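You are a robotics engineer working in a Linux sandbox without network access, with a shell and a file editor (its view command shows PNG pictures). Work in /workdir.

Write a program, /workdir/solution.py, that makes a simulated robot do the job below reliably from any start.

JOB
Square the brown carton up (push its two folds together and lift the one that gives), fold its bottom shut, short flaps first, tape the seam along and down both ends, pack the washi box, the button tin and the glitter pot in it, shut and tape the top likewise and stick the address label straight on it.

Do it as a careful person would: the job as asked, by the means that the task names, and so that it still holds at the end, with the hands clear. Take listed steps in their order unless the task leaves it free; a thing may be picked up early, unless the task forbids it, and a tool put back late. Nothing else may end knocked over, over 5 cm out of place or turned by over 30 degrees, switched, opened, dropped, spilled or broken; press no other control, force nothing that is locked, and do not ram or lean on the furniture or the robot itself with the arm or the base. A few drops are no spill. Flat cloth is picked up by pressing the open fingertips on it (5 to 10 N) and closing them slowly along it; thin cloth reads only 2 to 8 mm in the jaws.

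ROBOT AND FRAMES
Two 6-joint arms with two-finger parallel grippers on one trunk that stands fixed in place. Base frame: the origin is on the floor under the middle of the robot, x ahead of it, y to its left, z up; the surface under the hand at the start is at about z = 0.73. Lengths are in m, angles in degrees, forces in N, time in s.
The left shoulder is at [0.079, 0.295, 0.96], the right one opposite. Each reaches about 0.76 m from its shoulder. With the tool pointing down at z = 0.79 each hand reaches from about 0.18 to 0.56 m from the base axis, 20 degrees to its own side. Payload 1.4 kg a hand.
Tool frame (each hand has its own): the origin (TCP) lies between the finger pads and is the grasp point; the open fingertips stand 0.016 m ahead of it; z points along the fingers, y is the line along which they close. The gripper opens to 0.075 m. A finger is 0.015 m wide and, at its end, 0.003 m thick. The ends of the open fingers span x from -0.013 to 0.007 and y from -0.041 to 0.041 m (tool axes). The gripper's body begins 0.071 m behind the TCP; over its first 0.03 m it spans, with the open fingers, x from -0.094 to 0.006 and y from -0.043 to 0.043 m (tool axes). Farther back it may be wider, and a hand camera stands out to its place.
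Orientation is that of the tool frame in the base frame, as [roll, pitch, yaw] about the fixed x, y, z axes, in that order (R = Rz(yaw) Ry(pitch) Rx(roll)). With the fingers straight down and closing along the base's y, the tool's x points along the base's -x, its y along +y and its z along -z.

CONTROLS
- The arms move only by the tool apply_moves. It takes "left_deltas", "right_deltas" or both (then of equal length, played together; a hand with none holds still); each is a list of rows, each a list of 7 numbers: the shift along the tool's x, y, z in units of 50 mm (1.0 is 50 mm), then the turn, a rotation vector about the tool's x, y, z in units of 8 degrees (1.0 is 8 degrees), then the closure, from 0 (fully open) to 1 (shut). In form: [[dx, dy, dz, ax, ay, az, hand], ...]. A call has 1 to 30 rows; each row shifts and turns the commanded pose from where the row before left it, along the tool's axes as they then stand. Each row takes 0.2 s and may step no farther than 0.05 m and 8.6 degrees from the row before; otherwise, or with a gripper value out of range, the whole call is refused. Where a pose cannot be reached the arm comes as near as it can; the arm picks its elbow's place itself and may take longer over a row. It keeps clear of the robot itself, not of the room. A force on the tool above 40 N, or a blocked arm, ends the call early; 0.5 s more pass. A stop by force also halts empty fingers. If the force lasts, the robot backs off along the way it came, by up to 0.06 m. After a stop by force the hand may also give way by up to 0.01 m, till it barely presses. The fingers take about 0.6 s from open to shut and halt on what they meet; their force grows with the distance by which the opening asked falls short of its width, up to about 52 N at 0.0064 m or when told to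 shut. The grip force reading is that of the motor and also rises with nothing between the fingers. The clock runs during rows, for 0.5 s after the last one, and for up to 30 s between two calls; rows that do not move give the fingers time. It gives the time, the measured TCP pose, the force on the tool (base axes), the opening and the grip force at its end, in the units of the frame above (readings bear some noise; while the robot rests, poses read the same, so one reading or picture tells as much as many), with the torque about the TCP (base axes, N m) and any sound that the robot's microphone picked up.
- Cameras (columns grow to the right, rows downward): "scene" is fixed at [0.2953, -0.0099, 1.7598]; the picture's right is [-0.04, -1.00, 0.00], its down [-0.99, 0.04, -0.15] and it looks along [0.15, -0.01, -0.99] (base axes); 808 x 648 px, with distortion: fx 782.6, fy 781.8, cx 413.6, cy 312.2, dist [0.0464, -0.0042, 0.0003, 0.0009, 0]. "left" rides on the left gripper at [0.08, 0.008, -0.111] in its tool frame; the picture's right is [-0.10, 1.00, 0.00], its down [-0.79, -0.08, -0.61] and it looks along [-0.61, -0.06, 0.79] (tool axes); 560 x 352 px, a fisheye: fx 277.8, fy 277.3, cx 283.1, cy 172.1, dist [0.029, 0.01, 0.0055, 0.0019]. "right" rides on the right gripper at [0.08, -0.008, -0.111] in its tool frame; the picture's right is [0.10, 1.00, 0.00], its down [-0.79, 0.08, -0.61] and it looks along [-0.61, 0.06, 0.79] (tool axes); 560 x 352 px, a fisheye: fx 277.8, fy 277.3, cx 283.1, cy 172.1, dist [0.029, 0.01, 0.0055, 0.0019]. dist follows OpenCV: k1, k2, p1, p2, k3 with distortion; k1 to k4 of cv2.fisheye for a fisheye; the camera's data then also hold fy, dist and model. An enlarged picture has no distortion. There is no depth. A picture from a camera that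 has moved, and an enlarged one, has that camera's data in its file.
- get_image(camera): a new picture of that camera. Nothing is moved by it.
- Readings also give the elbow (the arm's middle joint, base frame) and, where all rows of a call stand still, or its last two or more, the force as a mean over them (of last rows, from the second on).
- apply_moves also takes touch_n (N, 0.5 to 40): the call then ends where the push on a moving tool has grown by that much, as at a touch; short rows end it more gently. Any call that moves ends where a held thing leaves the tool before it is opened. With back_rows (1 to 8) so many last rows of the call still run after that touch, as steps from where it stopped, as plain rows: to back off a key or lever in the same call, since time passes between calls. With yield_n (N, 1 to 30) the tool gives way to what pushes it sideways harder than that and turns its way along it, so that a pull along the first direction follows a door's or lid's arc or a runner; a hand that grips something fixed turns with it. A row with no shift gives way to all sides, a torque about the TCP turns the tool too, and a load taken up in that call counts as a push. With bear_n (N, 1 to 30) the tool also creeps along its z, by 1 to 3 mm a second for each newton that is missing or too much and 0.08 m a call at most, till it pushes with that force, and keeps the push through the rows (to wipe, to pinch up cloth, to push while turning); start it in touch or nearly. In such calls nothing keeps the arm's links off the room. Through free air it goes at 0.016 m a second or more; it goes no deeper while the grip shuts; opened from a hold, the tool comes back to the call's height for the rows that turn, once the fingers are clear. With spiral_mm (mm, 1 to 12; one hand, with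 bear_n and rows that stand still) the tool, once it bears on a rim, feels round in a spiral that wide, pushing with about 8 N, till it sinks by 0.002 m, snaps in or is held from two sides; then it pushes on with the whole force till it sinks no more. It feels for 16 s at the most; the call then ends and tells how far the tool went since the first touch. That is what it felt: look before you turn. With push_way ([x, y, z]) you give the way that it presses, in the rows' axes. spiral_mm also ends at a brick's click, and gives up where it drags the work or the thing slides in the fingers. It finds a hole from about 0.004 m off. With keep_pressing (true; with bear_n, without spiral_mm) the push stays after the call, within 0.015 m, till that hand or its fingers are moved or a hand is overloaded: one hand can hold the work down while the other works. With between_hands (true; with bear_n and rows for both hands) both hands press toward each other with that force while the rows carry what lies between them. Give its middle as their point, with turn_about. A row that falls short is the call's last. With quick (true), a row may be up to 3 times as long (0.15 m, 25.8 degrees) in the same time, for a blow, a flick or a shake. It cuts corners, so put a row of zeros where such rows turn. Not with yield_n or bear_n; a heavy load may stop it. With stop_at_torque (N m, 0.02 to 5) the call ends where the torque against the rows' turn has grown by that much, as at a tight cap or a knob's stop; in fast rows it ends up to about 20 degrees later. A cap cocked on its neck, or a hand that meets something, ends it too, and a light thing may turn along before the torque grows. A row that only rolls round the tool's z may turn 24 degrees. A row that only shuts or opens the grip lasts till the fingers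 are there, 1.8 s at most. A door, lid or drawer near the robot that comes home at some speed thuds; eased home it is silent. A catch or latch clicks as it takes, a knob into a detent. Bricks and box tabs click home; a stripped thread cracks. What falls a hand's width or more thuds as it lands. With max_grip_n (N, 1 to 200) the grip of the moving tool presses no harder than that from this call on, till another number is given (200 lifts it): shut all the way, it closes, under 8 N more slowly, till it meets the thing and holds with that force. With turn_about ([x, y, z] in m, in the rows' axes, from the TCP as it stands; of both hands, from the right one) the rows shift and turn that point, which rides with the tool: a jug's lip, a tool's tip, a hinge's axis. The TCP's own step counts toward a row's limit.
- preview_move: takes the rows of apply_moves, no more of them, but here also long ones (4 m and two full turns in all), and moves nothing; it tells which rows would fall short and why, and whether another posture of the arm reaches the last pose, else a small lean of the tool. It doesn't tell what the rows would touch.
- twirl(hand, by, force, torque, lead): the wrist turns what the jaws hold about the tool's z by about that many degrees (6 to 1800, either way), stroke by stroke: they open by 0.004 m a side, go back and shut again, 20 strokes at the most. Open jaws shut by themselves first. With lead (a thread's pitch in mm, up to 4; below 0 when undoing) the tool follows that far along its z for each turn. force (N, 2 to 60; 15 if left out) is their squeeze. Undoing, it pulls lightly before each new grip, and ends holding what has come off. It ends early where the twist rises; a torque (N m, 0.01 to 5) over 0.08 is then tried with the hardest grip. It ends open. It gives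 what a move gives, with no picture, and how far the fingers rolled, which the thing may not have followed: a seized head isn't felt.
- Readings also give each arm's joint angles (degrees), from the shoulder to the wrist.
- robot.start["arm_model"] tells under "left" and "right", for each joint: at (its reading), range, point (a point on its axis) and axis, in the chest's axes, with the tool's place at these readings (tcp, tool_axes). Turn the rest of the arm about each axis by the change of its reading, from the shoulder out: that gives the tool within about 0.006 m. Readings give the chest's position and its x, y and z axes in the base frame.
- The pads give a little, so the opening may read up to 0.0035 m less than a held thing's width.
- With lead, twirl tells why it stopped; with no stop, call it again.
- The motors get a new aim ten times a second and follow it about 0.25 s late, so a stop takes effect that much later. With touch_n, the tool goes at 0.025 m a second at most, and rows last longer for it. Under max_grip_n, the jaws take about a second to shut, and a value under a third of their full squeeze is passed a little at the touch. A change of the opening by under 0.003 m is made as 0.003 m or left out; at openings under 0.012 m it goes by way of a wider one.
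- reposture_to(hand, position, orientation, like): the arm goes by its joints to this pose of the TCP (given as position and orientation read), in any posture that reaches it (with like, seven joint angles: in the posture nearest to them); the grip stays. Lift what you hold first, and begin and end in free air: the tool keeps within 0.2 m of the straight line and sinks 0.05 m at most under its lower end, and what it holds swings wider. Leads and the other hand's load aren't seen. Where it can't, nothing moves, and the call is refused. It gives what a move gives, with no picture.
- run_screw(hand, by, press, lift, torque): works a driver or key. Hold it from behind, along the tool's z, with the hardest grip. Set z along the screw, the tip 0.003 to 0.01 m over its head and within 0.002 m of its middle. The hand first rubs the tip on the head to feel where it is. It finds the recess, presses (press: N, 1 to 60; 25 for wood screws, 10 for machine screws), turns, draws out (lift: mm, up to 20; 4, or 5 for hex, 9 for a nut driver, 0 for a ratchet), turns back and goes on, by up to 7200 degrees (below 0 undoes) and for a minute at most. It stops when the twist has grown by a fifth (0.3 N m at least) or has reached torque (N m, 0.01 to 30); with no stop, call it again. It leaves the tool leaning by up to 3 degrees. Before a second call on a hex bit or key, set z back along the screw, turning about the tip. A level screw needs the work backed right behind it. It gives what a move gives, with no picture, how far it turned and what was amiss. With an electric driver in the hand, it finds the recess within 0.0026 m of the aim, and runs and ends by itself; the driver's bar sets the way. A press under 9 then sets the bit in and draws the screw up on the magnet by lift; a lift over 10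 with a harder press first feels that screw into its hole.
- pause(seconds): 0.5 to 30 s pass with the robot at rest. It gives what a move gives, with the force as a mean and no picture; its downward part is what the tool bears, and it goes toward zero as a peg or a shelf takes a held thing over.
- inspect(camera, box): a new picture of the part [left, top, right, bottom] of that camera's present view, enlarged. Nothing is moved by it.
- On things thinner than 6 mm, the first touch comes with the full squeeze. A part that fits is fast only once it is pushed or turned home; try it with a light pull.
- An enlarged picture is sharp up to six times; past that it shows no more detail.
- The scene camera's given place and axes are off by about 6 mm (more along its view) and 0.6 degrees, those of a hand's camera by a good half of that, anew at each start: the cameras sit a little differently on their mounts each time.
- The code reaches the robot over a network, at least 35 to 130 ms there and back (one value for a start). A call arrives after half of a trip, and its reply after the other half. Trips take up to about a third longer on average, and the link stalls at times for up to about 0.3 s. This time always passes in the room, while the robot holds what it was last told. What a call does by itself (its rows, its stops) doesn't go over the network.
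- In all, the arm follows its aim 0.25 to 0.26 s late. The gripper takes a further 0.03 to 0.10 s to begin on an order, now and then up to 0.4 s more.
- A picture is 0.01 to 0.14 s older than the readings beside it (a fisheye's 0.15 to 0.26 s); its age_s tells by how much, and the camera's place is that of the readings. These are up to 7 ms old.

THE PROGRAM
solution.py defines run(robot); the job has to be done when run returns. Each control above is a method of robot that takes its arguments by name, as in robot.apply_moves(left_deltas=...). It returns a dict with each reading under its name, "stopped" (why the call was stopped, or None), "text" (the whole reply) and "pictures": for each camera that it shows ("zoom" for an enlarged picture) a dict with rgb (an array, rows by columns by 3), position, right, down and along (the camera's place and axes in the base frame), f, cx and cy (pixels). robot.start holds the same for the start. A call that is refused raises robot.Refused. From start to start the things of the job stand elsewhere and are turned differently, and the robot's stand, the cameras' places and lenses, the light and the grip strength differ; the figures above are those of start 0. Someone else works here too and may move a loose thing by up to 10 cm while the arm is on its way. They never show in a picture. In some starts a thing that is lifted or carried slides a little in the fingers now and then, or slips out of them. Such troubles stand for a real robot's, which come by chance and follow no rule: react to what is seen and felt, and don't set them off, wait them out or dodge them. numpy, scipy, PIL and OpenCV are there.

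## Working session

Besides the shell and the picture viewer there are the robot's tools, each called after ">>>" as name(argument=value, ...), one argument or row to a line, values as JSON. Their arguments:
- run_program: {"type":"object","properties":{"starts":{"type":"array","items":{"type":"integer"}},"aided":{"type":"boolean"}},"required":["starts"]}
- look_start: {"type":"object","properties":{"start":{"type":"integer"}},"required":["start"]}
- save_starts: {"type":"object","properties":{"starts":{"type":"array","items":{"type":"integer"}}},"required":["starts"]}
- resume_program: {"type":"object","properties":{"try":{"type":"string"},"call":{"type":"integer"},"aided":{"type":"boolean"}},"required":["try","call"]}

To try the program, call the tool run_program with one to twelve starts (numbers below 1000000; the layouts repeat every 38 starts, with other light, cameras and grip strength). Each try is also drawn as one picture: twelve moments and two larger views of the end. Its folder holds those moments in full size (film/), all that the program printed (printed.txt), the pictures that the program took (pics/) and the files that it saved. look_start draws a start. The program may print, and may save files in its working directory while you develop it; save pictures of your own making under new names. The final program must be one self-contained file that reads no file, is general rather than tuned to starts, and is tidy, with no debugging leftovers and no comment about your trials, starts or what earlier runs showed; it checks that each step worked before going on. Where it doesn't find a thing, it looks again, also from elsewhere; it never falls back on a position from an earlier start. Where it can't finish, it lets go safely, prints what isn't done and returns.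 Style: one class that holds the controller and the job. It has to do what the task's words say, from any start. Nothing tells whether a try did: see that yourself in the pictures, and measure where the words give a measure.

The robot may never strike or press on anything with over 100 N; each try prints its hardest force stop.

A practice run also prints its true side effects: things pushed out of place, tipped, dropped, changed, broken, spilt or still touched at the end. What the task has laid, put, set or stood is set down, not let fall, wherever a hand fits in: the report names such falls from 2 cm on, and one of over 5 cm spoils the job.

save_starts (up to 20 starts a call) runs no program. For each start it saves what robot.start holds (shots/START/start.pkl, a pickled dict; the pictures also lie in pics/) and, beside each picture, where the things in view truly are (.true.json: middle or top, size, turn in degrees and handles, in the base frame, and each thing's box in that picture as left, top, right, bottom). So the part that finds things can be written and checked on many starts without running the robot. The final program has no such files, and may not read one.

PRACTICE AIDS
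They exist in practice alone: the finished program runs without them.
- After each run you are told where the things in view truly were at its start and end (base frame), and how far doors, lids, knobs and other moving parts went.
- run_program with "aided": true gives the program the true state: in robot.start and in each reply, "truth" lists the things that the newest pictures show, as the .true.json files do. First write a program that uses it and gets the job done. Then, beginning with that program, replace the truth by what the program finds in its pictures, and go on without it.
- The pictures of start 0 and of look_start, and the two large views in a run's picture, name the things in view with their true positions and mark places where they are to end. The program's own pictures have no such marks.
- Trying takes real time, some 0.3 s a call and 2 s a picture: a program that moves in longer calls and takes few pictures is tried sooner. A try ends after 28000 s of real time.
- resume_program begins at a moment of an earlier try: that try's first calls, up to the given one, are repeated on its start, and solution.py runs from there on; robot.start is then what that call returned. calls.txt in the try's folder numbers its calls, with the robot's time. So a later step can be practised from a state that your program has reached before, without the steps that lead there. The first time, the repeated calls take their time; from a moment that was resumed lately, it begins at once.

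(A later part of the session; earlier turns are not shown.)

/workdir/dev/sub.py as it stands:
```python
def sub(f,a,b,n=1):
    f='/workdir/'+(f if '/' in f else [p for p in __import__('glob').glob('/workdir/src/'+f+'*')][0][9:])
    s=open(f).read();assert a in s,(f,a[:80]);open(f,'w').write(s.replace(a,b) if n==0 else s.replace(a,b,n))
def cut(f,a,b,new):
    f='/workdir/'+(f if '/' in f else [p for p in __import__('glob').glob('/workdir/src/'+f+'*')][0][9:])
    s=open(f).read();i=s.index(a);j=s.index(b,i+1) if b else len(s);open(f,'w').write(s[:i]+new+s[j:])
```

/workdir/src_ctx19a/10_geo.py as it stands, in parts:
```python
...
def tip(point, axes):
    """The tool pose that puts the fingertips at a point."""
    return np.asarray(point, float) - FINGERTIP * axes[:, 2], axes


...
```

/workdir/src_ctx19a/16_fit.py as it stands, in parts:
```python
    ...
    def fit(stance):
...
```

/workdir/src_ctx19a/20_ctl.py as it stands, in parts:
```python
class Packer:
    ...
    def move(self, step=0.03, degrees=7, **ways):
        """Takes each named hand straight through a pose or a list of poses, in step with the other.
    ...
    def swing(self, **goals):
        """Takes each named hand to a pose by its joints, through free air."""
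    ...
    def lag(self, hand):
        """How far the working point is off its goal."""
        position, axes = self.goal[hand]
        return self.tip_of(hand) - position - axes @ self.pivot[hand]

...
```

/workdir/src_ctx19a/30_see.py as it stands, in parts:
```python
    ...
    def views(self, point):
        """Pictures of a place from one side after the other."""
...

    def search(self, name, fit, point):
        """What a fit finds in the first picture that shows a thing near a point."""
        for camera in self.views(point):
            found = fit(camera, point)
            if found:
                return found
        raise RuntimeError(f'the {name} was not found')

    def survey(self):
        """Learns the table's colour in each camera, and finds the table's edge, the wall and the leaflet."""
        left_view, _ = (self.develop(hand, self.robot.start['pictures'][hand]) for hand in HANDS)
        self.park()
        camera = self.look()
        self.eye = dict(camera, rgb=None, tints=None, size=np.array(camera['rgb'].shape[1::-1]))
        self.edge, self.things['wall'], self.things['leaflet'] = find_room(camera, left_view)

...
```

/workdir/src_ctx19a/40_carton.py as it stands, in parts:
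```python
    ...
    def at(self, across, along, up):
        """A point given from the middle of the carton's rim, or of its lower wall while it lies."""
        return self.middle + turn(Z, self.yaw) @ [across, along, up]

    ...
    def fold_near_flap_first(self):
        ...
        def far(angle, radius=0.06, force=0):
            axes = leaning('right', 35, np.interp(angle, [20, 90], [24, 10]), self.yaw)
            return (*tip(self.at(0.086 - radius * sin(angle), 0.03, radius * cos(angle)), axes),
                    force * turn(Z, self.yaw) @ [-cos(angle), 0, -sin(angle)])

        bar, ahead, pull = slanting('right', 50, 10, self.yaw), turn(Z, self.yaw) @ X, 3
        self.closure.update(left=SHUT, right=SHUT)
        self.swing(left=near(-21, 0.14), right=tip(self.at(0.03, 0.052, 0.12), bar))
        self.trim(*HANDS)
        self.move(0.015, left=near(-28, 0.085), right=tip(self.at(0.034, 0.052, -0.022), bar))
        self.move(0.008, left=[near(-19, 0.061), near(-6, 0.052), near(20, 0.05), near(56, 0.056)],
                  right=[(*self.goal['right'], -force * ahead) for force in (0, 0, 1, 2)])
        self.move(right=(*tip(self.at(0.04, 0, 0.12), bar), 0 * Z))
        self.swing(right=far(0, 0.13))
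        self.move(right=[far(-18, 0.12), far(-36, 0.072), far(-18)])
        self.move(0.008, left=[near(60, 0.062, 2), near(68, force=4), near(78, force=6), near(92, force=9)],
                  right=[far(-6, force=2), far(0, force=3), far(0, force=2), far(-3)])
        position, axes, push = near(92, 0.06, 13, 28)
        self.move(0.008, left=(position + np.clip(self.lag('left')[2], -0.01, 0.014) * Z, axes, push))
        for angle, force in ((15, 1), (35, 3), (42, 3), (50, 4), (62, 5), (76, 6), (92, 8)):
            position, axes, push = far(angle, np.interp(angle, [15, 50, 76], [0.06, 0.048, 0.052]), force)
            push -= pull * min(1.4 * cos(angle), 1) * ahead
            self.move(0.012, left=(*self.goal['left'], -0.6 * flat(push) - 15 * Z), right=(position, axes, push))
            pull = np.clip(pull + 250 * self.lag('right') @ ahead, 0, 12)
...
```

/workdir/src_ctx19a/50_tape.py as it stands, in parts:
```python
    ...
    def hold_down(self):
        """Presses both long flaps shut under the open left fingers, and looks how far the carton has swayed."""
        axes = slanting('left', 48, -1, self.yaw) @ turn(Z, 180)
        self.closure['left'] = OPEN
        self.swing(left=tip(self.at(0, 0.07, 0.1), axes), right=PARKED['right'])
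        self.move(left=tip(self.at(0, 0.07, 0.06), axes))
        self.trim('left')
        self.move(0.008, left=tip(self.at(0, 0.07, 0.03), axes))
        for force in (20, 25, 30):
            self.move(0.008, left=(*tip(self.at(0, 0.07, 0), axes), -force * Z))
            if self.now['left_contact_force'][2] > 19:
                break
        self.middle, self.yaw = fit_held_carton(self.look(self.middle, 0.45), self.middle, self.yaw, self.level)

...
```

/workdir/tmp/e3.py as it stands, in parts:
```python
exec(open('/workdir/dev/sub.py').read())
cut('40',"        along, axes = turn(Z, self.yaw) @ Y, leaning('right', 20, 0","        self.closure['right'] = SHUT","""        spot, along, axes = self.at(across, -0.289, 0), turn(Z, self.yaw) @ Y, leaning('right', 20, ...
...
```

View /workdir/tmp/m.png

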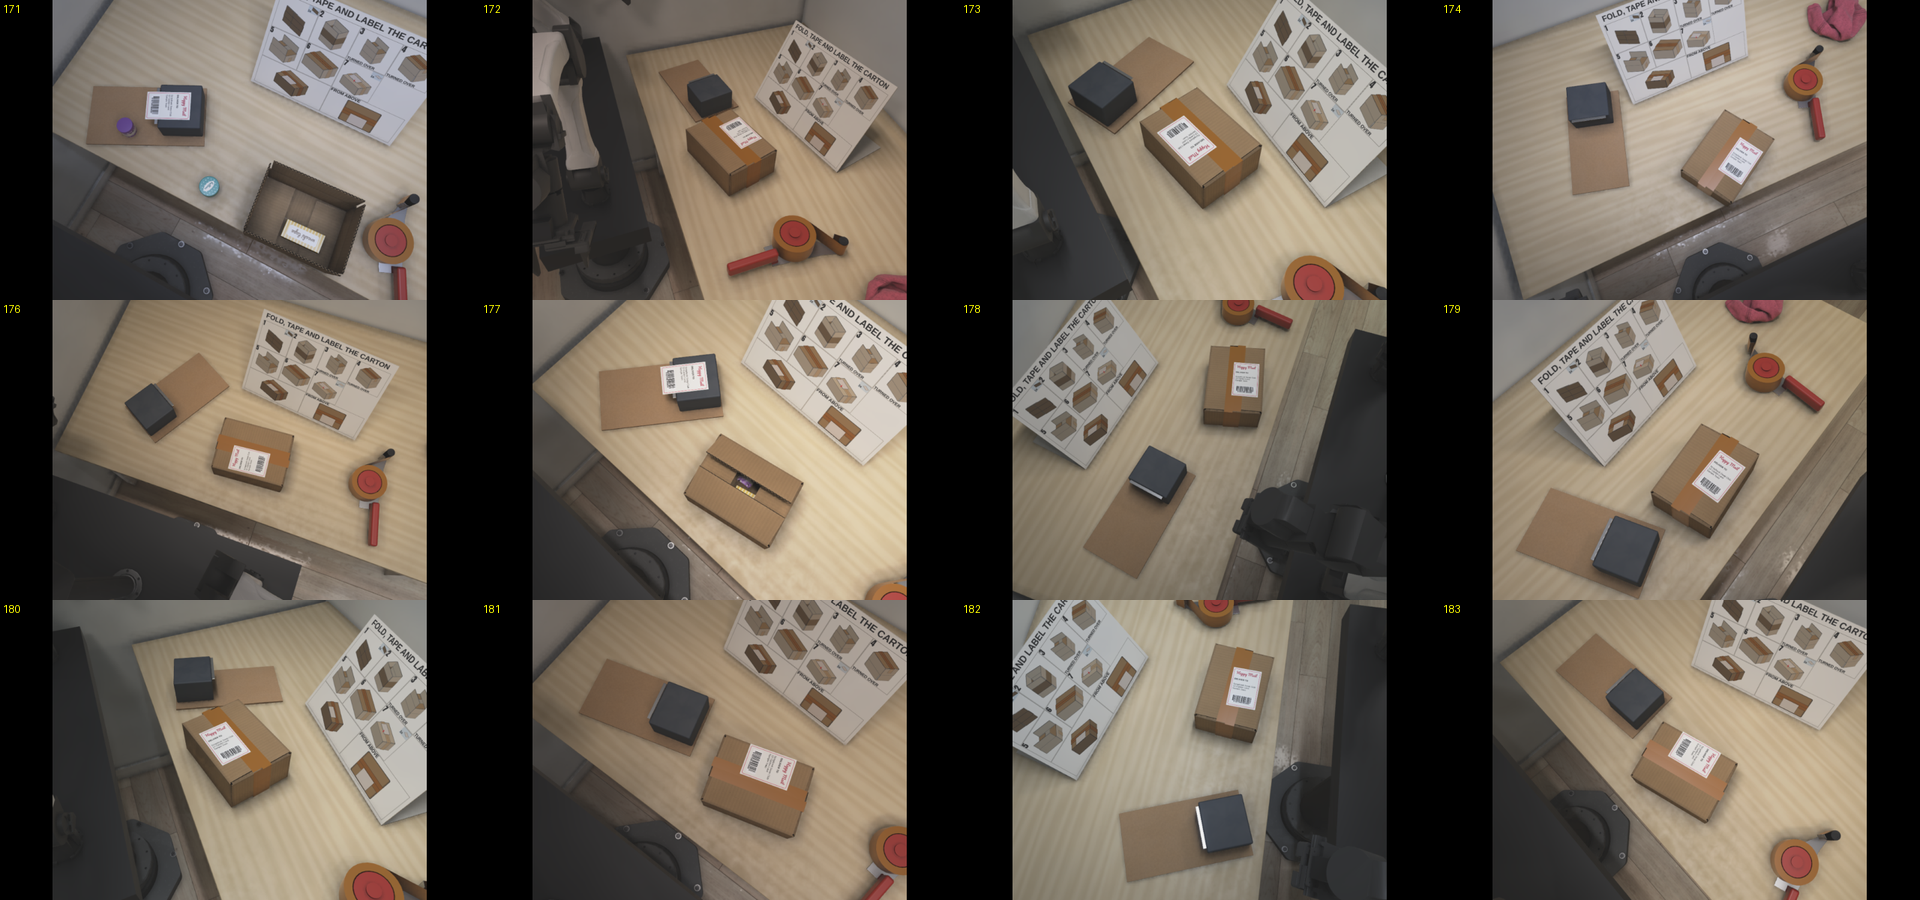

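```bash
cd /workdir; dev/lg2 131_start177 686 692 330; grep -h "hold_down" runs/131*/log.txt | sed 's/\[ */[/g; s/  */ /g' | awk '$4=="l" && $7+0<(($7+0>880)?925:850) {print $7,$11,$18}' | tr -d ']' | tr '\n' ';' | cut -c1-1400; cat src/60_pack.py
```

```text
686 1311 hold_down:sw l [443 -81 934] e [-1 -1 3] [1 1 1] F [-3 2 0] o 75 m 48 
686 1311 hold_down:sw r [8 -593 1037] e [0 3 -3] [1 0 0] F [0 -1 0] o 75 m 32 
687 1312 hold_down:mo l [440 -79 894] e [-4 1 3] [1 1 1] F [-1 0 2] o 75 m 57 
688 1313 hold_down:tr l [446 -81 891] e [1 -1 0] [0 0 0] F [-2 1 1] o 75 m 58 
689 1314 hold_down:mo l [443 -84 867] e [-1 -4 6] [-1 0 -1] F [-1 1 7] o 75 m 60 
wall 88 B [90,90,90,90] T [89,89,65,74] [0.46,-0.144,0.738] 100.0 90
690 1318 hold_down:mo l [440 -86 854] e [-4 -6 23] [-3 1 -1] F [-1 2 10] o 75 m 65 stopped in row 10 (left hand): the force on the tool passed its limit at 42 N (the readings are from after the stop); the commanded pose is now the measured one stopped in row 10 (left hand):the force on the tool passed its limit at 42 N (the read
wall 88 B [90,90,90,90] T [90,90,79,90] [0.46,-0.144,0.738] 100.0 90
trouble taping stopped in row 10 (left hand): the force on the tool passed its limit 
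recover
691 1319 recover:li l [441 -86 906] e [0 0 -8] [1 0 0] F [1 0 -2] o 75 m 56 
wall 88 B [90,90,90,90] T [89,89,53,53] [0.46,-0.144,0.738] 100.0 90
692 1320 rise:li l [442 -86 931] e [1 0 -8] [1 0 0] F [0 0 -2] o 75 m 50 
908 -3 25;906 -5 28;906 -5 28;907 -4 20;903 -8 24;892 1 2;888 -3 1;824 -7 26;890 -1 1;892 1 0;822 -9 27;907 -4 20;905 -6 23;890 -1 2;891 0 2;824 -7 24;889 -2 1;891 0 0;821 -10 29;910 -1 24;905 -6 26;890 -1 2;890 -1 0;827 -4 27;889 -2 2;890 -1 0;825 -6 31;911 0 23;903 -8 27;906 -5 25;893 2 3;891 0 1;825 -6 26;890 -1 2;889 -2 1;823 -8 32;915 4 28;914 3 29;913 2 28;916 5 32;894 3 2;891 0 1;891 0 1;891 0 0;889 -2 1;887 -4 0;890 -1 2;887 -4 1;888 -3 2;890 -1 -1;891 0 3;890 -1 -1;892 1 1;890 -1 -1;894 3 2;891 0 2;910 -1 22;903 -8 27;889 -2 2;892 1 1;827 -4 25;890 -1 1;891 0 2;825 -6 29;890 -1 1;890 -1 0;826 -5 29;890 -1 1;891 0 0;826 -5 31;889 -2 2;890 -1 0;825 -6 28;913 2 24;912 1 23;907 -4 27;882 -9 0;892 1 -1;832 1 26;889 -2 2;890 -1 0;828 -3 27;907 -4 22;903 -8 24;902 -9 25;890 -1 3;887 -4 0;826 -5 26;887 -4 2;888 -3 2;823 -8 26;910 -1 24;907 -4 31;893 2 1;891 0 2;828 -3 29;892 1 2;889 -2 1;841 10 5;890 -1 2;890 -1 1;827 -4 33;908 -3 21;903 -8 25;890 -1 2;890 -1 2;825 -6 26;892 1 1;892 1 1;823 -8 27;910 -1 22;905 -6 25;907 -4 25;905 -6 24;891 0 2;891 0 2;827 -4 26;890 -1 2;892 1 2;825 -6 30;

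    # The goods

    def others(self, name=None):
        return [block for other, block in self.things.items() if other != name]

    def grasp(self, thing, yaw, lean):
        """The pose that takes a thing by its sides, the camera toward yaw + 180 and lowered by the lean."""
        length, width, height = thing.size
        offset = [0.45 * (width - length), 0, FINGERTIP * cos(lean) - 0.011 - 0.2 * height]
        return thing.top + turn(Z, yaw) @ offset, leaning('left', 0, lean, yaw)

    def best_grasp(self, hand, name, thing, leans):
        """Worth, yaw and lean of the best way to take a thing. The worth is below zero where there is none."""
        def worth(yaw, lean):
            position, axes = self.grasp(thing, yaw, lean)
            reach = min(margin(hand, position + up * Z, axes) for up in (0, 0.07)) - 2
            return reach if reach < -8 else min(1.5 * reach, 1000 * clearance(position, axes, blocks) - 5, 20) * (1 - abs(lean) / 150)

        blocks = self.others(name)
        yaws = range(-180, 180, 6) if thing.size[0] == thing.size[1] else (thing.yaw, thing.yaw + 180)
        return max((worth(yaw, lean), yaw, lean) for yaw in yaws for lean in leans)

    def best_reach(self, name, thing):
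        """Worth, yaw, lean and hand of the best way to take a thing from afar."""
        return max((*self.best_grasp(hand, name, thing, (20, 29, 36, 42, 47)), hand) for hand in HANDS)

    def take(self, hand, name, yaw, lean):
        """Lifts a thing a little. False where it turns out to lie elsewhere."""
        thing = self.things[name]
        position, axes = self.grasp(thing, yaw, lean)
        self.closure[hand] = OPEN
        self.travel(hand, position + 0.065 * Z, axes)
        self.trim(hand)
        seen = fit_thing(self.glance(hand), name, thing.top, 0.12)
        if not seen:
            raise InterruptedError(f'the {name} is not where it was')
        if np.linalg.norm(seen.top - thing.top) > 0.025 or abs(wrap(seen.yaw - thing.yaw, 180)) > 12:
            self.things[name] = seen
            return False
        self.move(0.012, **{hand: [(position + seen.top - thing.top + up * Z, axes) for up in (0.045, 0)]})
        self.grip(12, **{hand: SHUT})
        self.taken_from[hand] = self.goal[hand]
        self.shift(0.015, **{hand: 0.07 * Z})
        if min(abs(self.now[hand + '_opening'] - width) for width in GOODS[name]) > 0.007:
            raise InterruptedError(f'the fingers missed the {name}')
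        return True

    def travel(self, hand, position, axes):
        """Goes to a pose by way of a height that clears the open carton."""
        self.rise(hand)
        self.swing(**{hand: (np.r_[position[:2], self.ceiling(position)], axes)})
        if self.ceiling(position) > position[2]:
            self.move(**{hand: (position, axes)})

    def rise(self, *hands):
        for hand in hands:
            height = self.ceiling(self.goal[hand][0]) - self.goal[hand][0][2]
            if height > 0:
                self.lift(height, hand)

    def ceiling(self, position):
        near = distance(np.r_[position[:2], TABLE], self.things['carton'])
        return max(position[2], np.interp(near, [0.1, 0.2], [self.things['carton'].top[2] + 0.07, 0.9]), 0.9)

    def set_down(self, hand, pose):
        """Lowers a held thing from a little above a pose, lets go of it and draws the hand up."""
        self.move(0.015, **{hand: (pose[0] + 0.02 * Z, pose[1])})
        self.trim(hand)
        self.move(0.006, **{hand: (pose[0] - 0.002 * Z, pose[1])})
        self.grip(**{hand: max(1 - (self.now[hand + '_opening'] + 0.013) / SPAN, OPEN)})
        del self.taken_from[hand]
        self.shift(0.015, **{hand: 0.055 * Z})

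    def free_spot(self, hand, name, lean):
        """Where a hand at this lean can put a thing so that the right hand can take it for the carton."""
        best = 0, None, None
        for x in self.place[0] + np.arange(-0.05, 0.11, 0.035):
            for y in np.arange(-0.145, -0.04, 0.02):
                for yaw in range(-120, 121, 30):
                    spot = Block(np.array([x, y, TABLE + GOODS[name][2]]), yaw, GOODS[name])
                    position, axes = self.grasp(spot, yaw, lean)
                    worth = min(1.5 * margin(hand, position + 0.07 * Z, axes) - 3, 1.5 * margin(hand, position, axes) - 3,
                                1000 * clearance(position, axes, self.others(name)) - 5, 25,
                                1000 * min(distance(spot.top, block) for block in self.others(name)) - 500 * spot.size[0] - 15)
                    if worth > best[0]:
                        worth = min(worth, self.best_grasp('right', name, spot, [SLOTS[name][2]])[0])
                        best = max(best, (worth, spot, yaw), key=lambda choice: choice[0])
        return best[1:]

    def bring_near(self, hand, name, yaw, lean):
        """Moves a thing to where the right hand reaches it with the fingers down."""
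        spot, turned = self.free_spot(hand, name, lean)
        if spot is None:
            raise RuntimeError(f'there is no room for the {name} beside the carton')
        if self.take(hand, name, yaw, lean):
            position, axes = self.grasp(spot, turned, lean)
            self.travel(hand, position + 0.06 * Z, axes)
            self.set_down(hand, (position, axes))
            self.things[name] = spot

    def drag(self, hand, top, by, roll, force):
        """Presses the fingertips on the top of a thing and draws it along."""
        position, axes = pressing(hand, top, roll)
        self.closure[hand] = SHUT
        self.travel(hand, position + 0.03 * Z, axes)
        self.trim(hand)
        self.move(0.008, **{hand: [(position, axes)] + [(*pressing(hand, top + part * by, roll), -force * Z) for part in (0, 0.33, 0.67, 1)]})
        self.move(**{hand: (*pressing(hand, top + by + 0.05 * Z, roll), 0 * Z)})

    def finger_way(self, hand, roll, start, end):
        """Poses in which the shut fingers come up to a point on a thing's side and push it to another."""
        way, poses = unit(end - start), []
        for point in np.linspace(start - 0.015 * way, end, 4):
            axes = pressing(hand, point - 0.025 * way, roll)[1]
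            overhang = PUSH_DEPTH * max(way @ axes[:, 2] / axes[2, 2], 0)
            poses.append(tip(point - (0.007 + overhang) * way, axes))
        return poses

    def pushes(self, name, thing):
        """The pushes that a hand can give a thing, each as hand and poses, with the thing as it would lie afterwards."""
        def room(push):
            hand, poses = push
            return min(min(clearance(*pose, blocks, SHUT), margin(hand, *pose) / 200, (pose[1][:, 0] @ way[:, 0] + 0.45) / 20,
                           -0.02 * pose[1][2, 2]) for pose in poses)

        (length, width, _), blocks, mat = thing.size, self.others(name), feeder_parts(*self.label)[0]
        straight = product(range(0, 360, 90 if length > width else 30), [0], (0.035, 0.06))
        turning = product((90, 270) if length > width else (), (0.03, -0.03), [0.045])
        for heading, aside, far in (*straight, *turning):
            way = turn(Z, thing.yaw + heading)
            side = thing.top + way @ [-(width if heading % 180 else length) / 2, aside, -PUSH_DEPTH]
            moved = self.resting(thing._replace(yaw=thing.yaw - 1300 * aside), thing.top + (far - 0.75 * abs(aside)) * way[:, 0])
            spine = moved.top + np.outer([-0.5, 0, 0.5], (length - width) * turn(Z, moved.yaw) @ X)
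            if (min(distance(spine, block).min() for block in blocks) > width / 2 + 0.012 and moved.top[0] > self.edge + 0.09
                    and distance(flat(moved.top), mat) >= min(distance(flat(thing.top), mat), length / 2)):
                push = max(((hand, self.finger_way(hand, roll, side, side + far * way[:, 0])) for hand in HANDS for roll in (-90, 0, 90)), key=room)
                if room(push) > 0:
                    yield push, moved

    def plan_push(self, name):
        """The first of a few pushes that bring a thing to where a hand can take it, or None."""
        plans = [(0, self.things[name], None)]
        for _ in range(4):
            plans = sorted(((self.best_reach(name, moved)[0], moved, first or push) for _, thing, first in plans
                            for push, moved in self.pushes(name, thing)), key=lambda plan: -plan[0])[:4] or plans
            if plans[0][0] > 8:
                break
        return plans[0][2]

    def draw_near(self, name, hand, poses):
        """Pushes a thing that no hand can take a stretch nearer."""
        self.closure[hand] = SHUT
        self.travel(hand, poses[0][0] + 0.04 * Z, poses[0][1])
        self.trim(hand)
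        self.move(0.008, **{hand: poses + poses[-2:-1]})
        self.rise(hand)
        self.find_thing(name)

    def put_in(self, name, yaw):
        """Takes a thing with the right hand and sets it on the carton's floor."""
        across, along, lean = SLOTS[name]

        def over(across, along, up):
            spot = Block(self.at(across, along, 0) * [1, 1, 0] + (FLOOR + GOODS[name][2] + up) * Z, 0, GOODS[name])
            return self.grasp(spot, self.yaw - 90, lean)

        entry = 0.8 * along - 0.007
        if not self.take('right', name, yaw, lean):
            return False
        self.travel('right', *over(0, entry, 0.19))
        self.trim('right')
        self.move(0.02, right=[over(0, entry, 0.08), over(across, along, 0.065)])
        self.set_down('right', over(across, along, 0))
        self.move(0.02, right=[over(0, entry, 0.08), over(0, entry, 0.19)])
        return True

    def is_packed(self, name):
        """Looks for a thing round where it last was, and where it is not there, in the carton and from other sides."""
        def outside(thing):
            return distance(thing.top, self.things['carton']) > 0

        self.find_carton()
        seen = fit_thing(self.look(self.things[name].top, 0.7), name, self.things[name].top, 0.25)
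        if seen and outside(seen):
            self.things[name] = self.resting(seen, seen.top)
            return False
        camera = self.peek('right', self.at(0, 0, -WALL), self.at(0, -0.03, 0.27))
        seen = fit_thing(camera, name, np.r_[self.middle[:2], FLOOR + GOODS[name][2]], HALF_LENGTH, True)
        if seen and not outside(seen):
            return True
        self.find_thing(name)
        return not outside(self.things[name])

    def advance(self, name):
        """Takes a thing one step toward the carton. True where that step has put it in."""
        thing = self.things[name]
        worth, yaw, _ = self.best_grasp('right', name, thing, [SLOTS[name][2]])
        if worth > 3:
            return self.put_in(name, yaw)
        worth, yaw, lean, hand = self.best_reach(name, thing)
        if worth < 1 and (push := self.plan_push(name)):
            self.draw_near(name, *push)
        elif worth > -8:
            self.bring_near(hand, name, yaw, lean)
        else:
            raise RuntimeError(f'the {name} is out of reach')
        return False

    def pack(self, name):
        for _ in range(16):
            try:
                self.find_carton()
                if not self.advance(name):
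                    self.rise(*HANDS)
                    continue
            except InterruptedError:
                self.recover()
            if self.is_packed(name):
                del self.things[name]
                return
        raise RuntimeError(f'the {name} is not in the carton')
```

```bash
cd /workdir; dev/sm 131_start177 "thing glit" | tail -4; dev/fl 131_start177 604 644 T | cut -c1-135 | grep -E '\||carton'; for r in 172 173 174 176 178 179 180 181 182 183; do echo "== $r"; dev/sm 131_start$r "trouble|stopped|taped False|packed.*False|draw near|label plan|out of" 150; dev/sm 131_start$r LABEL | tail -1; done
```

```text
 thing glitte fishe [404 -71] 0.61 err [-1 9 0] 
 thing glitte fishe [403 -71] 0.65 err [-2 9 0] 
 thing glitte scene None -0.1 err None 89
 thing glitte fishe [503 -349] 0.54 err [6 -9 9] 89
604 lide:mo l e[3 1 0] F[-5 10 2] r e[1 -8 -8] F[4 -9 -1] | -1,1,0,5 446,-347,738 98
605 lide:th l e[0 -2 -4] F[4 -2 -3] r e[5 -2 -3] F[-4 2 1] | -1,1,0,5 455,-146,738 105
carton T [453 -153] 15 90 [2 2 0 6] err [-4 -8] -0.9
611 d_lo:th l e[3 -2 0] F[0 0 -2] r e[5 3 0] F[0 0 -3] | -1,1,-1,-2 458,-152,738 111
carton T [456 -159] 22 90 [0 2 -2 0] err [-4 -9] 0.1
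617 pair:th l e[-1 3 -1] F[-6 7 3] r e[1 -6 -3] F[7 -6 3] | 32,51,-1,-2 459,-154,738 111
618 pair:th l e[11 -14 11] F[-4 2 4] r e[-4 5 3] F[5 -1 2] | 108,118,-1,-2 461,-157,738 110
619 urge:mo l e[3 -4 0] F[1 -3 3] r e[-3 2 3] F[1 1 3] | 108,131,-1,-2 461,-157,738 110
621 pair:th l e[6 -5 -1] F[2 0 -3] r e[4 -4 -7] F[0 0 -1] | 64,79,-1,-2 461,-156,738 110
carton T [459 -161] 21 90 [90 68 -2 0] err [-3 -5] 0.8
626 near:mo l e[-2 -2 3] F[-1 0 2] r e[-1 3 8] F[-4 -1 7] L9 | 125,101,-1,-2 461,-155,738 111
627 near:mo l e[-20 -12 12] F[-12 3 8] r e[4 5 6] F[-3 2 3] L4 | 131,103,52,-2 464,-152,738 110
628 near:mo r e[7 6 0] F[-7 2 -1] m2 | 89,85,46,-2 489,-165,738 102
630 near:mo r e[12 8 27] F[1 -7 18] | 89,85,46,-4 489,-165,738 102
631 near:mo l e[-33 -15 17] F[-8 1 23] r e[12 9 23] F[-5 -4 11] | 89,87,60,7 49,-165,738 102
632 near:mo l e[-31 -33 4] F[-8 -2 19] | 88,86,34,7 49,-165,738 102
633 near:mo l e[-13 4 -20] F[0 0 0] r e[-4 1 2] F[2 0 0] | 88,81,28,-1 515,-16,738 98
634 near:mo l e[-13 18 -26] F[-4 2 2] r e[-6 -1 1] F[-7 0 -1] | 88,81,28,-1 516,-16,738 98
638 near:mo l e[-16 20 -29] F[-3 4 1] r e[2 -3 -5] F[-6 0 1] | 88,86,28,-1 516,-16,738 98
639 near:mo l e[-19 19 -29] F[1 0 1] r e[6 -5 -7] F[-7 -1 1] | 88,96,28,-1 516,-16,738 98
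641 near:mo l e[5 -6 3] F[0 -1 -2] r e[2 0 -2] F[6 0 1] | 88,81,28,-1 516,-16,738 98
carton T [514 -165] 8 90 [90 90 28 0] err [-2 -6] 0.2
== 172
304 538 skim:mo r [428 -593 826] e [73 41 44] [-19 -21 31] F [-1 1 0] o 0 m 24 stopped in row 18 (right hand): the held thing left the tool; the comma
 trouble taping stopped in row 18 (right hand): the held thing left the tool; the comm
 label plan left 0 0 20 1 [435 -197] [197. -1. 70.]
773 1406 grip_gun:gr r [372 -618 738] e [1 0 0] [0 0 -1] F [1 0 4] o 22 m 46 stopped in row 1 (right hand): the force on the tool passed its limit at 
 trouble moving the tape gun stopped in row 1 (right hand): the force on the tool passed its limit 
 LABEL (([-1, 19]), (-4.5)) 0.91 true [4 12 -5] -0.5 0
== 173
 label plan left 50 0 30 1 [420 -210] [187. 1. 70.]
 LABEL (([-72, -12]), (0.9)) 0.9 true [-67 -5 -5] 0.2 0
== 174
 label plan left 0 0 20 -1 [470 -150] [215. 1. 70.]
 LABEL (([-62, -42]), (0.0)) 0.92 true [-57 -42 -5] 0.1 0
== 176
 taped False [0.9] 0
 draw near washi box left [674 48 764] 55
 draw near washi box left [654 -12 764] 65
 label plan right -60 0 20 -1 [435 -320] [364. -1. 0.]
 LABEL (([-73, -2]), (1.8)) 0.93 true [-68 0 -5] 2.5 0
== 178
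404 751 take:sh r [399 -132 809] e [3 3 -5] [1 -1 0] F [0 0 -1] o 29 m 21 stopped in row 5 (right hand): the held thing left the tool; the commanded p
 packed button tin False
428 798 set_down:gr r [377 -252 762] e [1 12 11] [4 0 -1] F [-1 0 2] o 64 m 42 right hand out of reach, approached as far as the arm can:row 1 (row 1:
 taped False [0.16] 0
 taped False [0.68] 0
 taped False [1.0, 0.8, 0.78] 12
 label plan left 40 0 20 1 [435 -150] [194. 1. 70.]
877 1650 skim:mo r [468 -483 786] e [10 0 4] [0 -1 1] F [0 0 -1] o 0 m 70 stopped in row 6 (right hand): the held thing left the tool; the commanded p
 trouble moving the tape gun stopped in row 6 (right hand): the held thing left the tool; the comma
 LABEL (([-66, -11]), (-0.2)) 0.86 true [-66 -16 -5] 0.9 0
== 179
 taped False [0.45] 0
 draw near button tin right [661 44 768] 0
 draw near button tin right [660 42 768] 0
 draw near button tin left [672 29 768] 0
 draw near button tin left [621 40 768] 0
 draw near button tin left [616 -4 762] 0
470 878 rise:li r [631 11 889] e [4 1 0] [0 -1 1] F [-1 -1 -1] o 19 m 7 stopped in row 3 (right hand): the held thing left the tool; the commanded pos
 packed button tin False
 packed glitter pot False
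 draw near washi box left [708 131 764] -74
 draw near washi box left [674 119 764] -71
 draw near washi box right [663 81 764] -68
 draw near washi box right [662 82 764] -67
 label plan left 70 0 40 1 [458 -210] [177. 1. 70.]
 LABEL (([-66, -14]), (-5.3)) 0.89 true [-62 -13 -5] -4.9 0
== 180
 taped False [1.0, 0.56, 0.6] 0
 draw near washi box left [656 102 764] 71
 draw near washi box left [629 114 764] 56
 label plan right -70 0 20 -1 [450 -320] [366. -1. 0.]
 LABEL (([-67, -17]), (-1.7)) 0.94 true [-63 -7 -5] -2.0 0
== 181
609 1134 hold_down:mo l [418 -105 841] e [-3 -1 10] [-1 1 0] F [-1 1 5] o 75 m 70 stopped in row 10 (left hand): the force on the tool passed its limi
 trouble taping stopped in row 10 (left hand): the force on the tool passed its limit 
 taped False [0.1] 0
 label plan left 0 0 20 1 [435 -176] [195. -1. 70.]
 LABEL (([11, -6]), (0.9)) 0.95 true [16 -5 -5] 0.1 0
== 182
 draw near washi box left [623 298 764] -72
452 802 rise:li l [584 283 883] e [5 0 -2] [0 -1 0] F [1 0 -1] o 28 m 9 stopped in row 3 (left hand): the held thing left the tool; the commanded pose
 packed washi box False
590 1058 skim:mo r [466 -582 824] e [63 51 42] [-17 -20 29] F [0 0 0] o 0 m 18 stopped in row 19 (right hand): the held thing left the tool; the comma
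 trouble taping stopped in row 19 (right hand): the held thing left the tool; the comm
 label plan left 60 16 50 1 [446 -150] [184. 1. 70.]
 label plan left 70 16 50 1 [446 -150] [176. 1. 70.]
 LABEL (([-60, 11]), (3.1)) 0.83 true [-59 5 -5] 3.1 0
== 183
 taped False [1.0, 0.6, 0.6] 0
 taped False [1.0, 0.6, 0.6] 0
 label plan left 0 0 20 1 [458 -210] [195. -1. 70.]
 LABEL (([10, 0]), (-0.8)) 0.96 true [13 3 -5] -1.0 0
```

```bash
cd /workdir; for r in runs/131* runs/112* runs/106*; do grep -q LABEL $r/log.txt && { echo -n "${r:14} "; dev/sm ${r:5} "LABEL|carton T" | grep -B1 LABEL | grep -v '^--' | awk '/carton/{printf "C%s(e%s) ",$5,$NF} /LABEL/{printf "L%s/t%s,%s ",$4,$(NF-1),$NF}' | tr -d '()'; echo; }; done; n=$(grep "put_in" runs/131_start177/log.txt | tail -1 | awk '{print $1}'); dev/lg2 131_start177 $((n-13)) $n 120 | grep -v wall
```

```text
172 C17e-0.3 Ltrue/t-1.7,10 C17e-0.5 Ltrue/t-0.5,0 L-4.5/t-0.5,0 
173 C10e-0.4 L-5.8/t-3.6,7 L-0.9/t2.4,11 C10e-0.2 L0.9/t0.2,0 
174 C31e0.3 L-0.4/t-0.3,0 C31e-0.3 L0.0/t0.1,0 
176 C6e-0.3 L2.8/t2.3,2 L2.5/t2.3,0 L0.9/t0.3,0 C4e-0.5 L1.8/t2.5,0 
178 C14e-0.2 L0.6/t0.2,1 L1.4/t1.2,1 C14e0.1 L-0.2/t0.9,0 
179 C-2e0.4 L-7.3/t-6.4,0 L-2.2/t-0.4,0 L0.6/t1.6,0 C6e0.9 L-5.3/t-4.9,0 
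180 C7e-0.5 L2.0/t0.5,2 C11e-0.0 L-1.7/t-2.0,0 
181 C15e0.7 L-0.8/t0.3,2 L0.0/t0.3,2 C16e0.9 L0.9/t0.1,0 
182 C7e-0.5 Ltrue/t-76.5,0 C6e-0.5 Ltrue/t-76.5,0 Ltrue/t-76.5,0 Ltrue/t-76.5,0 Ltrue/t-76.5,0 C-1e-0.3 L3.8/t3.3,2 L1.8/t1.3,0 L1.6/t1.3,0 C-5e-0.1 L3.1/t3.1,0 
183 C15e0.2 L-1.2/t-0.2,2 L-0.3/t0.8,0 C17e1.0 L-0.8/t-1.0,0 
159 C-55e-0.1 L3.5/t2.1,7 L-0.2/t-0.9,2 L0.2/t-0.9,4 C-56e0.2 L0.2/t-0.2,0 
160 C15e0.1 L0.5/t0.9,8 L0.3/t-0.1,2 C15e0.8 L1.1/t0.2,0 
162 C43e0.6 L6.1/t4.4,9 L1.7/t-0.6,13 C59e1.3 Ltrue/t-3.3,76 L-199.8/t-3.3,76 
164 C18e-0.1 L-6.0/t-0.9,15 L1.9/t3.1,0 L-2.9/t3.1,17 C24e-0.4 L-1.0/t-0.6,0 
165 C27e-0.2 L1.7/t1.2,1 L0.4/t0.2,1 C25e0.3 L1.3/t0.7,0 
166 C28e-0.2 L-1.5/t-0.8,1 L-1.2/t-0.8,3 C28e-1.0 L-1.0/t-1.0,0 
167 C27e0.9 L-1.0/t-0.9,8 L-0.4/t-0.9,2 C27e0.9 L0.5/t-0.9,0 
115 C-2e-0.1 L1.3/t0.1,9 L-0.3/t-0.9,6 C1e-0.3 L-0.9/t-0.7,0 
116 C27e-0.5 L-2.2/t-1.5,2 L-1.0/t-0.5,1 C28e-0.3 L-1.1/t-0.7,0 
119 C29e0.3 L-4.4/t-0.3,3 L-3.5/t2.7,8 L0.8/t6.7,7 C29e0.2 L5.0/t5.8,0 
134 C15e-1.0 L-7.8/t-1.0,12 L2.3/t5.0,2 L-2.7/t5.0,15 C23e-0.0 L-2.2/t-1.0,0 
138 C-2e0.1 L0.9/t-0.1,5 C-2e-0.1 L-0.4/t0.1,0 
141 C-1e0.5 L-3.3/t-4.5,2 L-2.1/t-2.5,0 L0.1/t-0.5,0 C1e-1.2 L-1.0/t-2.8,0 
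143 C16e-0.7 Ltrue/t-0.3,1 C17e-0.5 L-1.7/t-0.5,0 
149 C51e-0.2 L-1.8/t-2.8,5 L-1.2/t-1.8,1 C55e0.8 L-3.3/t-2.8,0 
578 1059 take:mo r [406 -67 760] e [3 3 1] [1 0 0] F [0 0 3] o 75 m 19 
579 1062 take:gr r [407 -67 759] e [4 4 0] [0 0 0] F [-4 -3 2] o 41 m 19 
580 1064 take:sh r [408 -63 826] e [5 7 -3] [1 -1 0] F [1 0 -3] o 41 m 19 
581 1065 rise:li r [409 -64 911] e [6 7 -3] [1 -1 0] F [1 0 -3] o 41 m 17 
582 1071 travel:sw r [434 -361 960] e [1 0 -1] [0 0 1] F [0 0 -2] o 41 m 7 
583 1072 travel:mo r [433 -361 957] e [0 -1 0] [0 0 0] F [5 -1 1] o 41 m 8 
584 1073 put_in:tr r [432 -361 956] e [-1 0 -1] [0 0 0] F [6 -1 1] o 41 m 8 
585 1075 put_in:mo r [463 -353 834] e [1 -1 2] [0 0 0] F [-5 0 -1] o 41 m 31 
586 1076 set_down:mo r [462 -353 789] e [-1 -1 2] [0 0 0] F [0 0 0] o 41 m 39 
587 1077 set_down:tr r [463 -352 788] e [1 0 1] [0 0 0] F [-5 1 3] o 41 m 40 
588 1079 set_down:mo r [462 -347 770] e [0 5 5] [2 0 0] F [-4 1 8] o 39 m 43 
589 1080 set_down:gr r [463 -349 767] e [1 3 2] [1 0 0] F [-5 2 2] o 52 m 43 
590 1081 set_down:sh r [466 -351 818] e [4 2 -2] [0 -1 0] F [1 -1 -1] o 52 m 34 
591 1084 put_in:mo r [442 -361 953] e [9 0 -4] [0 -1 -1] F [-1 0 -2] o 52 m 8 
```

```bash
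cd /workdir; cat > tmp/e.py <<'EOF'
exec(open('dev/sub.py').read())
cut('30','    def search','    def survey','''    def search(self, name, fit, point):
        """What a fit finds in the first picture that shows a thing, near a point or else anywhere on the table."""
        for near in (point, *(np.array([self.edge + 0.2, y, point[2]]) for y in (-0.1, 0.25, -0.5))):
            for camera in self.views(near):
                found = fit(camera, near)
                if found:
                    return found
        raise RuntimeError(f'the {name} was not found')

''')
sub('50','''        for force in (20, 25, 30):
            self.move(0.008, left=(*tip(self.at(0, 0.07, 0), axes), -force * Z))
            if self.now['left_contact_force'][2] > 19:''','''        for force in range(8, 33, 4):
            self.move(0.008, left=(*tip(self.at(0, 0.07, 0), axes), -force * Z))
            if self.now['left_contact_force'][2] > 21:''')
sub('40','''        self.move(right=(*tip(self.at(0.04, 0, 0.12), bar), 0 * Z))
        self.swing(right=far(0, 0.13))
        self.move(right=[far(-18, 0.12), far(-36, 0.072), far(-18)])
''','''        slip = np.clip(-self.lag('left') @ ahead, 0, 0.025) * ahead
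        self.move(right=(*tip(self.at(0.04, 0, 0.12), bar), 0 * Z))
        self.swing(right=far(0, 0.13))
        self.move(right=[(position + slip, axes) for position, axes, _ in (far(-18, 0.12), far(-36, 0.072))] + [far(-18)])
''')
EOF
python3 tmp/e.py; sed -n '76,219p' src/10_geo.py; cat dev/layplot.py | head -30; ls shots | tr '\n' ' '
```

```text
def axes_from(z, x):
    z = unit(z)
    x = unit(x - z * (x @ z))
    return np.column_stack([x, np.cross(z, x), z])


def tip(point, axes):
    """The tool pose that puts the fingertips at a point."""
    return np.asarray(point, float) - FINGERTIP * axes[:, 2], axes


def leaning(hand, sideways, forward, yaw=0):
    """Tool axes with the fingers down, tilted toward the other hand and away from the robot."""
    return turn(Z, yaw) @ turn(X, -SIDE[hand] * sideways) @ turn(Y, -forward) @ DOWN


def slanting(hand, slope, forward, yaw):
    """Tool axes with the fingers sloping down toward the other hand, closing level, the camera on top."""
    return turn(Z, yaw) @ turn(Y, -forward) @ turn(X, -SIDE[hand] * (90 - slope)) @ turn(Z, -90 * -SIDE[hand]) @ DOWN


def joints(hand, position, axes):
    """Joint angles for a tool pose, and the arm's stretch (over 1: out of reach)."""
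    mirror = -SIDE[hand]
    wrist = position - axes @ [0.044, 0, 0.1664] - BASE[hand]
    heading = bearing(wrist)
    local = turn(Z, -heading) @ axes
    pitch, yaw = np.arctan2(-local[2, 2], local[0, 2]), np.arcsin(np.clip(local[1, 2], -1, 1))
    out = np.hypot(*wrist[:2]) - 0.02 - 0.074 * np.cos(pitch)
    up = wrist[2] + 0.074 * np.sin(pitch)
    upper, fore, span = 0.264, 0.25224, np.hypot(out, up)
    shoulder = np.arctan2(out, up) - np.arccos(np.clip((upper**2 + span**2 - fore**2) / (2 * upper * span), -1, 1))
    elbow = np.pi + 0.24018 - np.arccos(np.clip((upper**2 + fore**2 - span**2) / (2 * upper * fore), -1, 1))
    back = np.array([np.sin(pitch), 0, np.cos(pitch)]) @ local
    roll = np.arctan2(back[1], -back[0])
    rest = np.degrees([shoulder, elbow, pitch - shoulder - elbow + np.pi / 2, np.pi / 2 - mirror * yaw, mirror * roll])
    return np.r_[mirror * heading, rest], span / (upper + fore)


def tool_pose(hand, angles):
    """The tool pose for joint angles."""
    mirror = -SIDE[hand]
    heading, shoulder, elbow, bend, yaw, roll = angles
    forearm = shoulder + elbow - 13.761
    arm = turn(Z, mirror * heading)
    link = arm @ turn(Y, shoulder + elbow + bend - 90)
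    axes = link @ turn(Z, mirror * (90 - yaw)) @ axes_from(X, -Z) @ turn(Z, mirror * roll)
    wrist = arm @ (0.02 * X + 0.264 * turn(Y, shoulder) @ Z + 0.25224 * turn(Y, forearm) @ Z) + 0.074 * link @ X
    return wrist + BASE[hand] + axes @ [0.044, 0, 0.1664], axes


def margin(hand, position, axes):
    """How far a pose lies inside the arm's reach, in about degrees."""
    angles, stretch = joints(hand, position, axes)
    return min((angles - JOINT_RANGE[:, 0]).min(), (JOINT_RANGE[:, 1] - angles).min(), (1 - stretch) * 500)


def pressing(hand, point, roll):
    """The steepest pose in which the fingertips reach down on a point."""
    poses = [tip(point, leaning(hand, 0, lean, bearing(point - BASE[hand])) @ turn(Z, roll)) for lean in range(10, 66, 5)]
    return next((pose for pose in poses if min(margin(hand, pose[0] + up * Z, pose[1]) for up in (-0.01, 0.04)) > 5), poses[-1])


NUDGES = [turn(axis, by) for axis in (X, Y, Z, X + Y, X - Y, X + Z, X - Z, Y + Z, Y - Z) for by in (2, -2)]


def eased(hand, position, axes, pivot):
    """The pose, tilted about a point of the tool as far as is needed to reach it, or else one near it."""
    point = position + axes @ pivot
    for _ in range(30):
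        if margin(hand, point - axes @ pivot, axes) >= 2:
            break
        axes = max((nudge @ axes for nudge in NUDGES), key=lambda a: margin(hand, point - a @ pivot, a))
    position = point - axes @ pivot
    if margin(hand, position, axes) > 0:
        return position, axes
    return tool_pose(hand, np.clip(joints(hand, position, axes)[0], JOINT_RANGE[:, 0] + [2, 2, 22, 2, 2, 2], JOINT_RANGE[:, 1] - 2))


def pushing(hand, position, axes, forces):
    """The aim at which the soft arm, at this pose, exerts the forces, each given with its point on the tool."""
    angles = joints(hand, position, axes)[0]
    poses = [tool_pose(hand, angles + step) for step in np.vstack([np.zeros(6), np.eye(6)])]
    torque = np.zeros(6)
    for point, force in forces:
        places = np.array([p + a @ point for p, a in poses])
        torque += np.degrees(places[1:] - places[0]) @ force
    if not torque.any():
        return position, axes
    return tool_pose(hand, np.clip(angles + np.degrees(torque / STIFFNESS), *(JOINT_RANGE + [1, -1]).T))


# An upright box: the middle of its top, its turn, and its length, width and height.
Block = namedtuple('Block', 'top yaw size')

# The resting tape gun: the middle of its handle, its turn, and its stance.
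Gun = namedtuple('Gun', 'handle yaw stance')

# How the label is pinched: from how far round its side, with what slope across and tilt along it, and the camera's side.
Pinch = namedtuple('Pinch', 'hand side slope tilt flip')

# The open hand as balls in the tool's axes: x, y, z and radius. The first eight are the fingers.
HAND_BALLS = np.array([(x, side * y, z, radius) for x, y, z, radius in (
    (-0.003, 0.038, 0.012, 0.007), (0, 0.038, -0.02, 0.008), (-0.025, 0.038, -0.012, 0.008), (-0.05, 0.038, -0.036, 0.008),
    (-0.08, 0.036, -0.064, 0.01), (-0.08, 0.03, -0.088, 0.016), (-0.008, 0.03, -0.088, 0.016), (-0.044, 0.01, -0.125, 0.04),
    (-0.044, 0.01, -0.17, 0.04), (0.04, 0, -0.122, 0.01), (0.088, 0.005, -0.12, 0.02)) for side in (1, -1)])


def distance(points, block):
    local = (points - block.top) @ turn(Z, block.yaw)
    local[..., :2] = abs(local[..., :2]) - np.array(block.size[:2]) / 2
    return np.linalg.norm(np.maximum(local, 0), axis=-1)


def balls(position, axes, closure=OPEN):
    centres = HAND_BALLS[:, :3].copy()
    centres[:8, 1] *= 1 - 0.9 * closure
    return position + centres @ axes.T


def swept(hand, start, end, count):
    """Poses on the way between two sets of joint angles, raised at the shoulder where the hand would dip."""
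    way = np.linspace(start, end, count + 1)
    lowest = np.array([balls(*tool_pose(hand, angles))[:, 2].min() for angles in way])
    way[:, 1] -= 150 * np.maximum(np.linspace(lowest[0], lowest[-1], count + 1) - lowest, 0)
    return [tool_pose(hand, angles) for angles in way[1:]]


def gap(pose, other):
    """The least gap between two hands."""
    apart = np.linalg.norm(balls(*pose)[:, None] - balls(*other), axis=-1)
    return (apart - HAND_BALLS[:, 3] - HAND_BALLS[:, 3:]).min()


def clearance(position, axes, blocks, closure=OPEN):
    """The least gap between the hand and the blocks or the mat."""
    points, radii = balls(position, axes, closure), HAND_BALLS[:, 3]
    return min((points[:, 2] - MAT - radii)[6:].min(), *((distance(points, block) - radii).min() for block in blocks))


PARKED = {hand: tip(BASE[hand] + 0.08 * Z + radius * turn(Z, heading) @ X, leaning(hand, 0, 35, heading))
          for hand, heading, radius in (('left', -3, 0.22), ('right', -100, 0.3))}
CARRYING_HOLD, TAPING_HOLD = turn(Y, -25) @ DOWN, turn(Y, -20) @ turn(Z, 180) @ DOWN
exec(open('/workdir/dev/lay.py').read())
import sys
from multiprocessing import Pool
def px(p): return (int(220-(p[1]-0.2)*500),int(420-(p[0]-0.05)*500))
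def box(im,b,c):
    P=[px(b.top+turn(Z,b.yaw)@[i*b.size[0]/2,j*b.size[1]/2,0]) for i,j in((1,1),(1,-1),(-1,-1),(-1,1))];cv2.polylines(im,[np.array(P)],True,c,1)
def one(a):
    s,d=a;im=np.full((400,440,3),255,np.uint8)
    p=Packer.__new__(Packer);p.things=dict(d['things']);p.place=d['place'];p.yaw=15;p.edge=d['edge'];p.label=d['label']
    p.things['carton']=Block(np.array([p.place[0],-0.34,.907]),0,(.177,.237,.1))
    for b in p.things.values(): box(im,b,(0,0,0))
    box(im,feeder_parts(*p.label)[0],(150,150,150))
    for r in (.48,.66):
        for h in HANDS: cv2.circle(im,px(BASE[h]),int(r*500),(0,160,0))
    cv2.line(im,px([p.edge,1]),px([p.edge,-1]),(0,0,0))
    o=f"{s:2d} "
    import time;t0=time.time()
    while rest:=[n for n in GOODS if n in p.things]:
        n=next((n for n in rest if p.best_reach(n,p.things[n])[0]>0),rest[-1]);o+=n[0]+':'
        for _ in range(8):
            t=p.things[n];w,y,l,h=p.best_reach(n,t)
            if w>0: break
            try: h,Q=p.plan_push(n)
            except RuntimeError: o+='XX';break
            m=next(m for (hh,QQ),m in p.pushes(n,t) if np.allclose(QQ[-1][0],Q[-1][0]))
            o+=f"{h[0].upper()}{np.degrees(np.arccos(-Q[0][1][2,2])):.0f},";cv2.arrowedLine(im,px(Q[0][0]+.016*Q[0][1][:,2]),px(Q[-1][0]+.016*Q[-1][1][:,2]),(0,0,255));p.things[n]=m;box(im,m,(255,0,0))
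        o+=f"{h[0]}{w:.0f} "
        if w>0 and p.free_spot(h,n,l)[0] is None: o+='NOSPOT'
        del p.things[n]
    o+=f" {time.time()-t0:.0f}s"
0 1 10 11 12 13 14 15 16 17 18 19 2 20 21 22 23 24 25 26 27 28 29 3 30 31 32 33 34 35 36 37 38 39 4 40 41 42 43 44 45 46 47 48 49 5 50 51 52 53 54 55 56 57 6 7 8 9 
```

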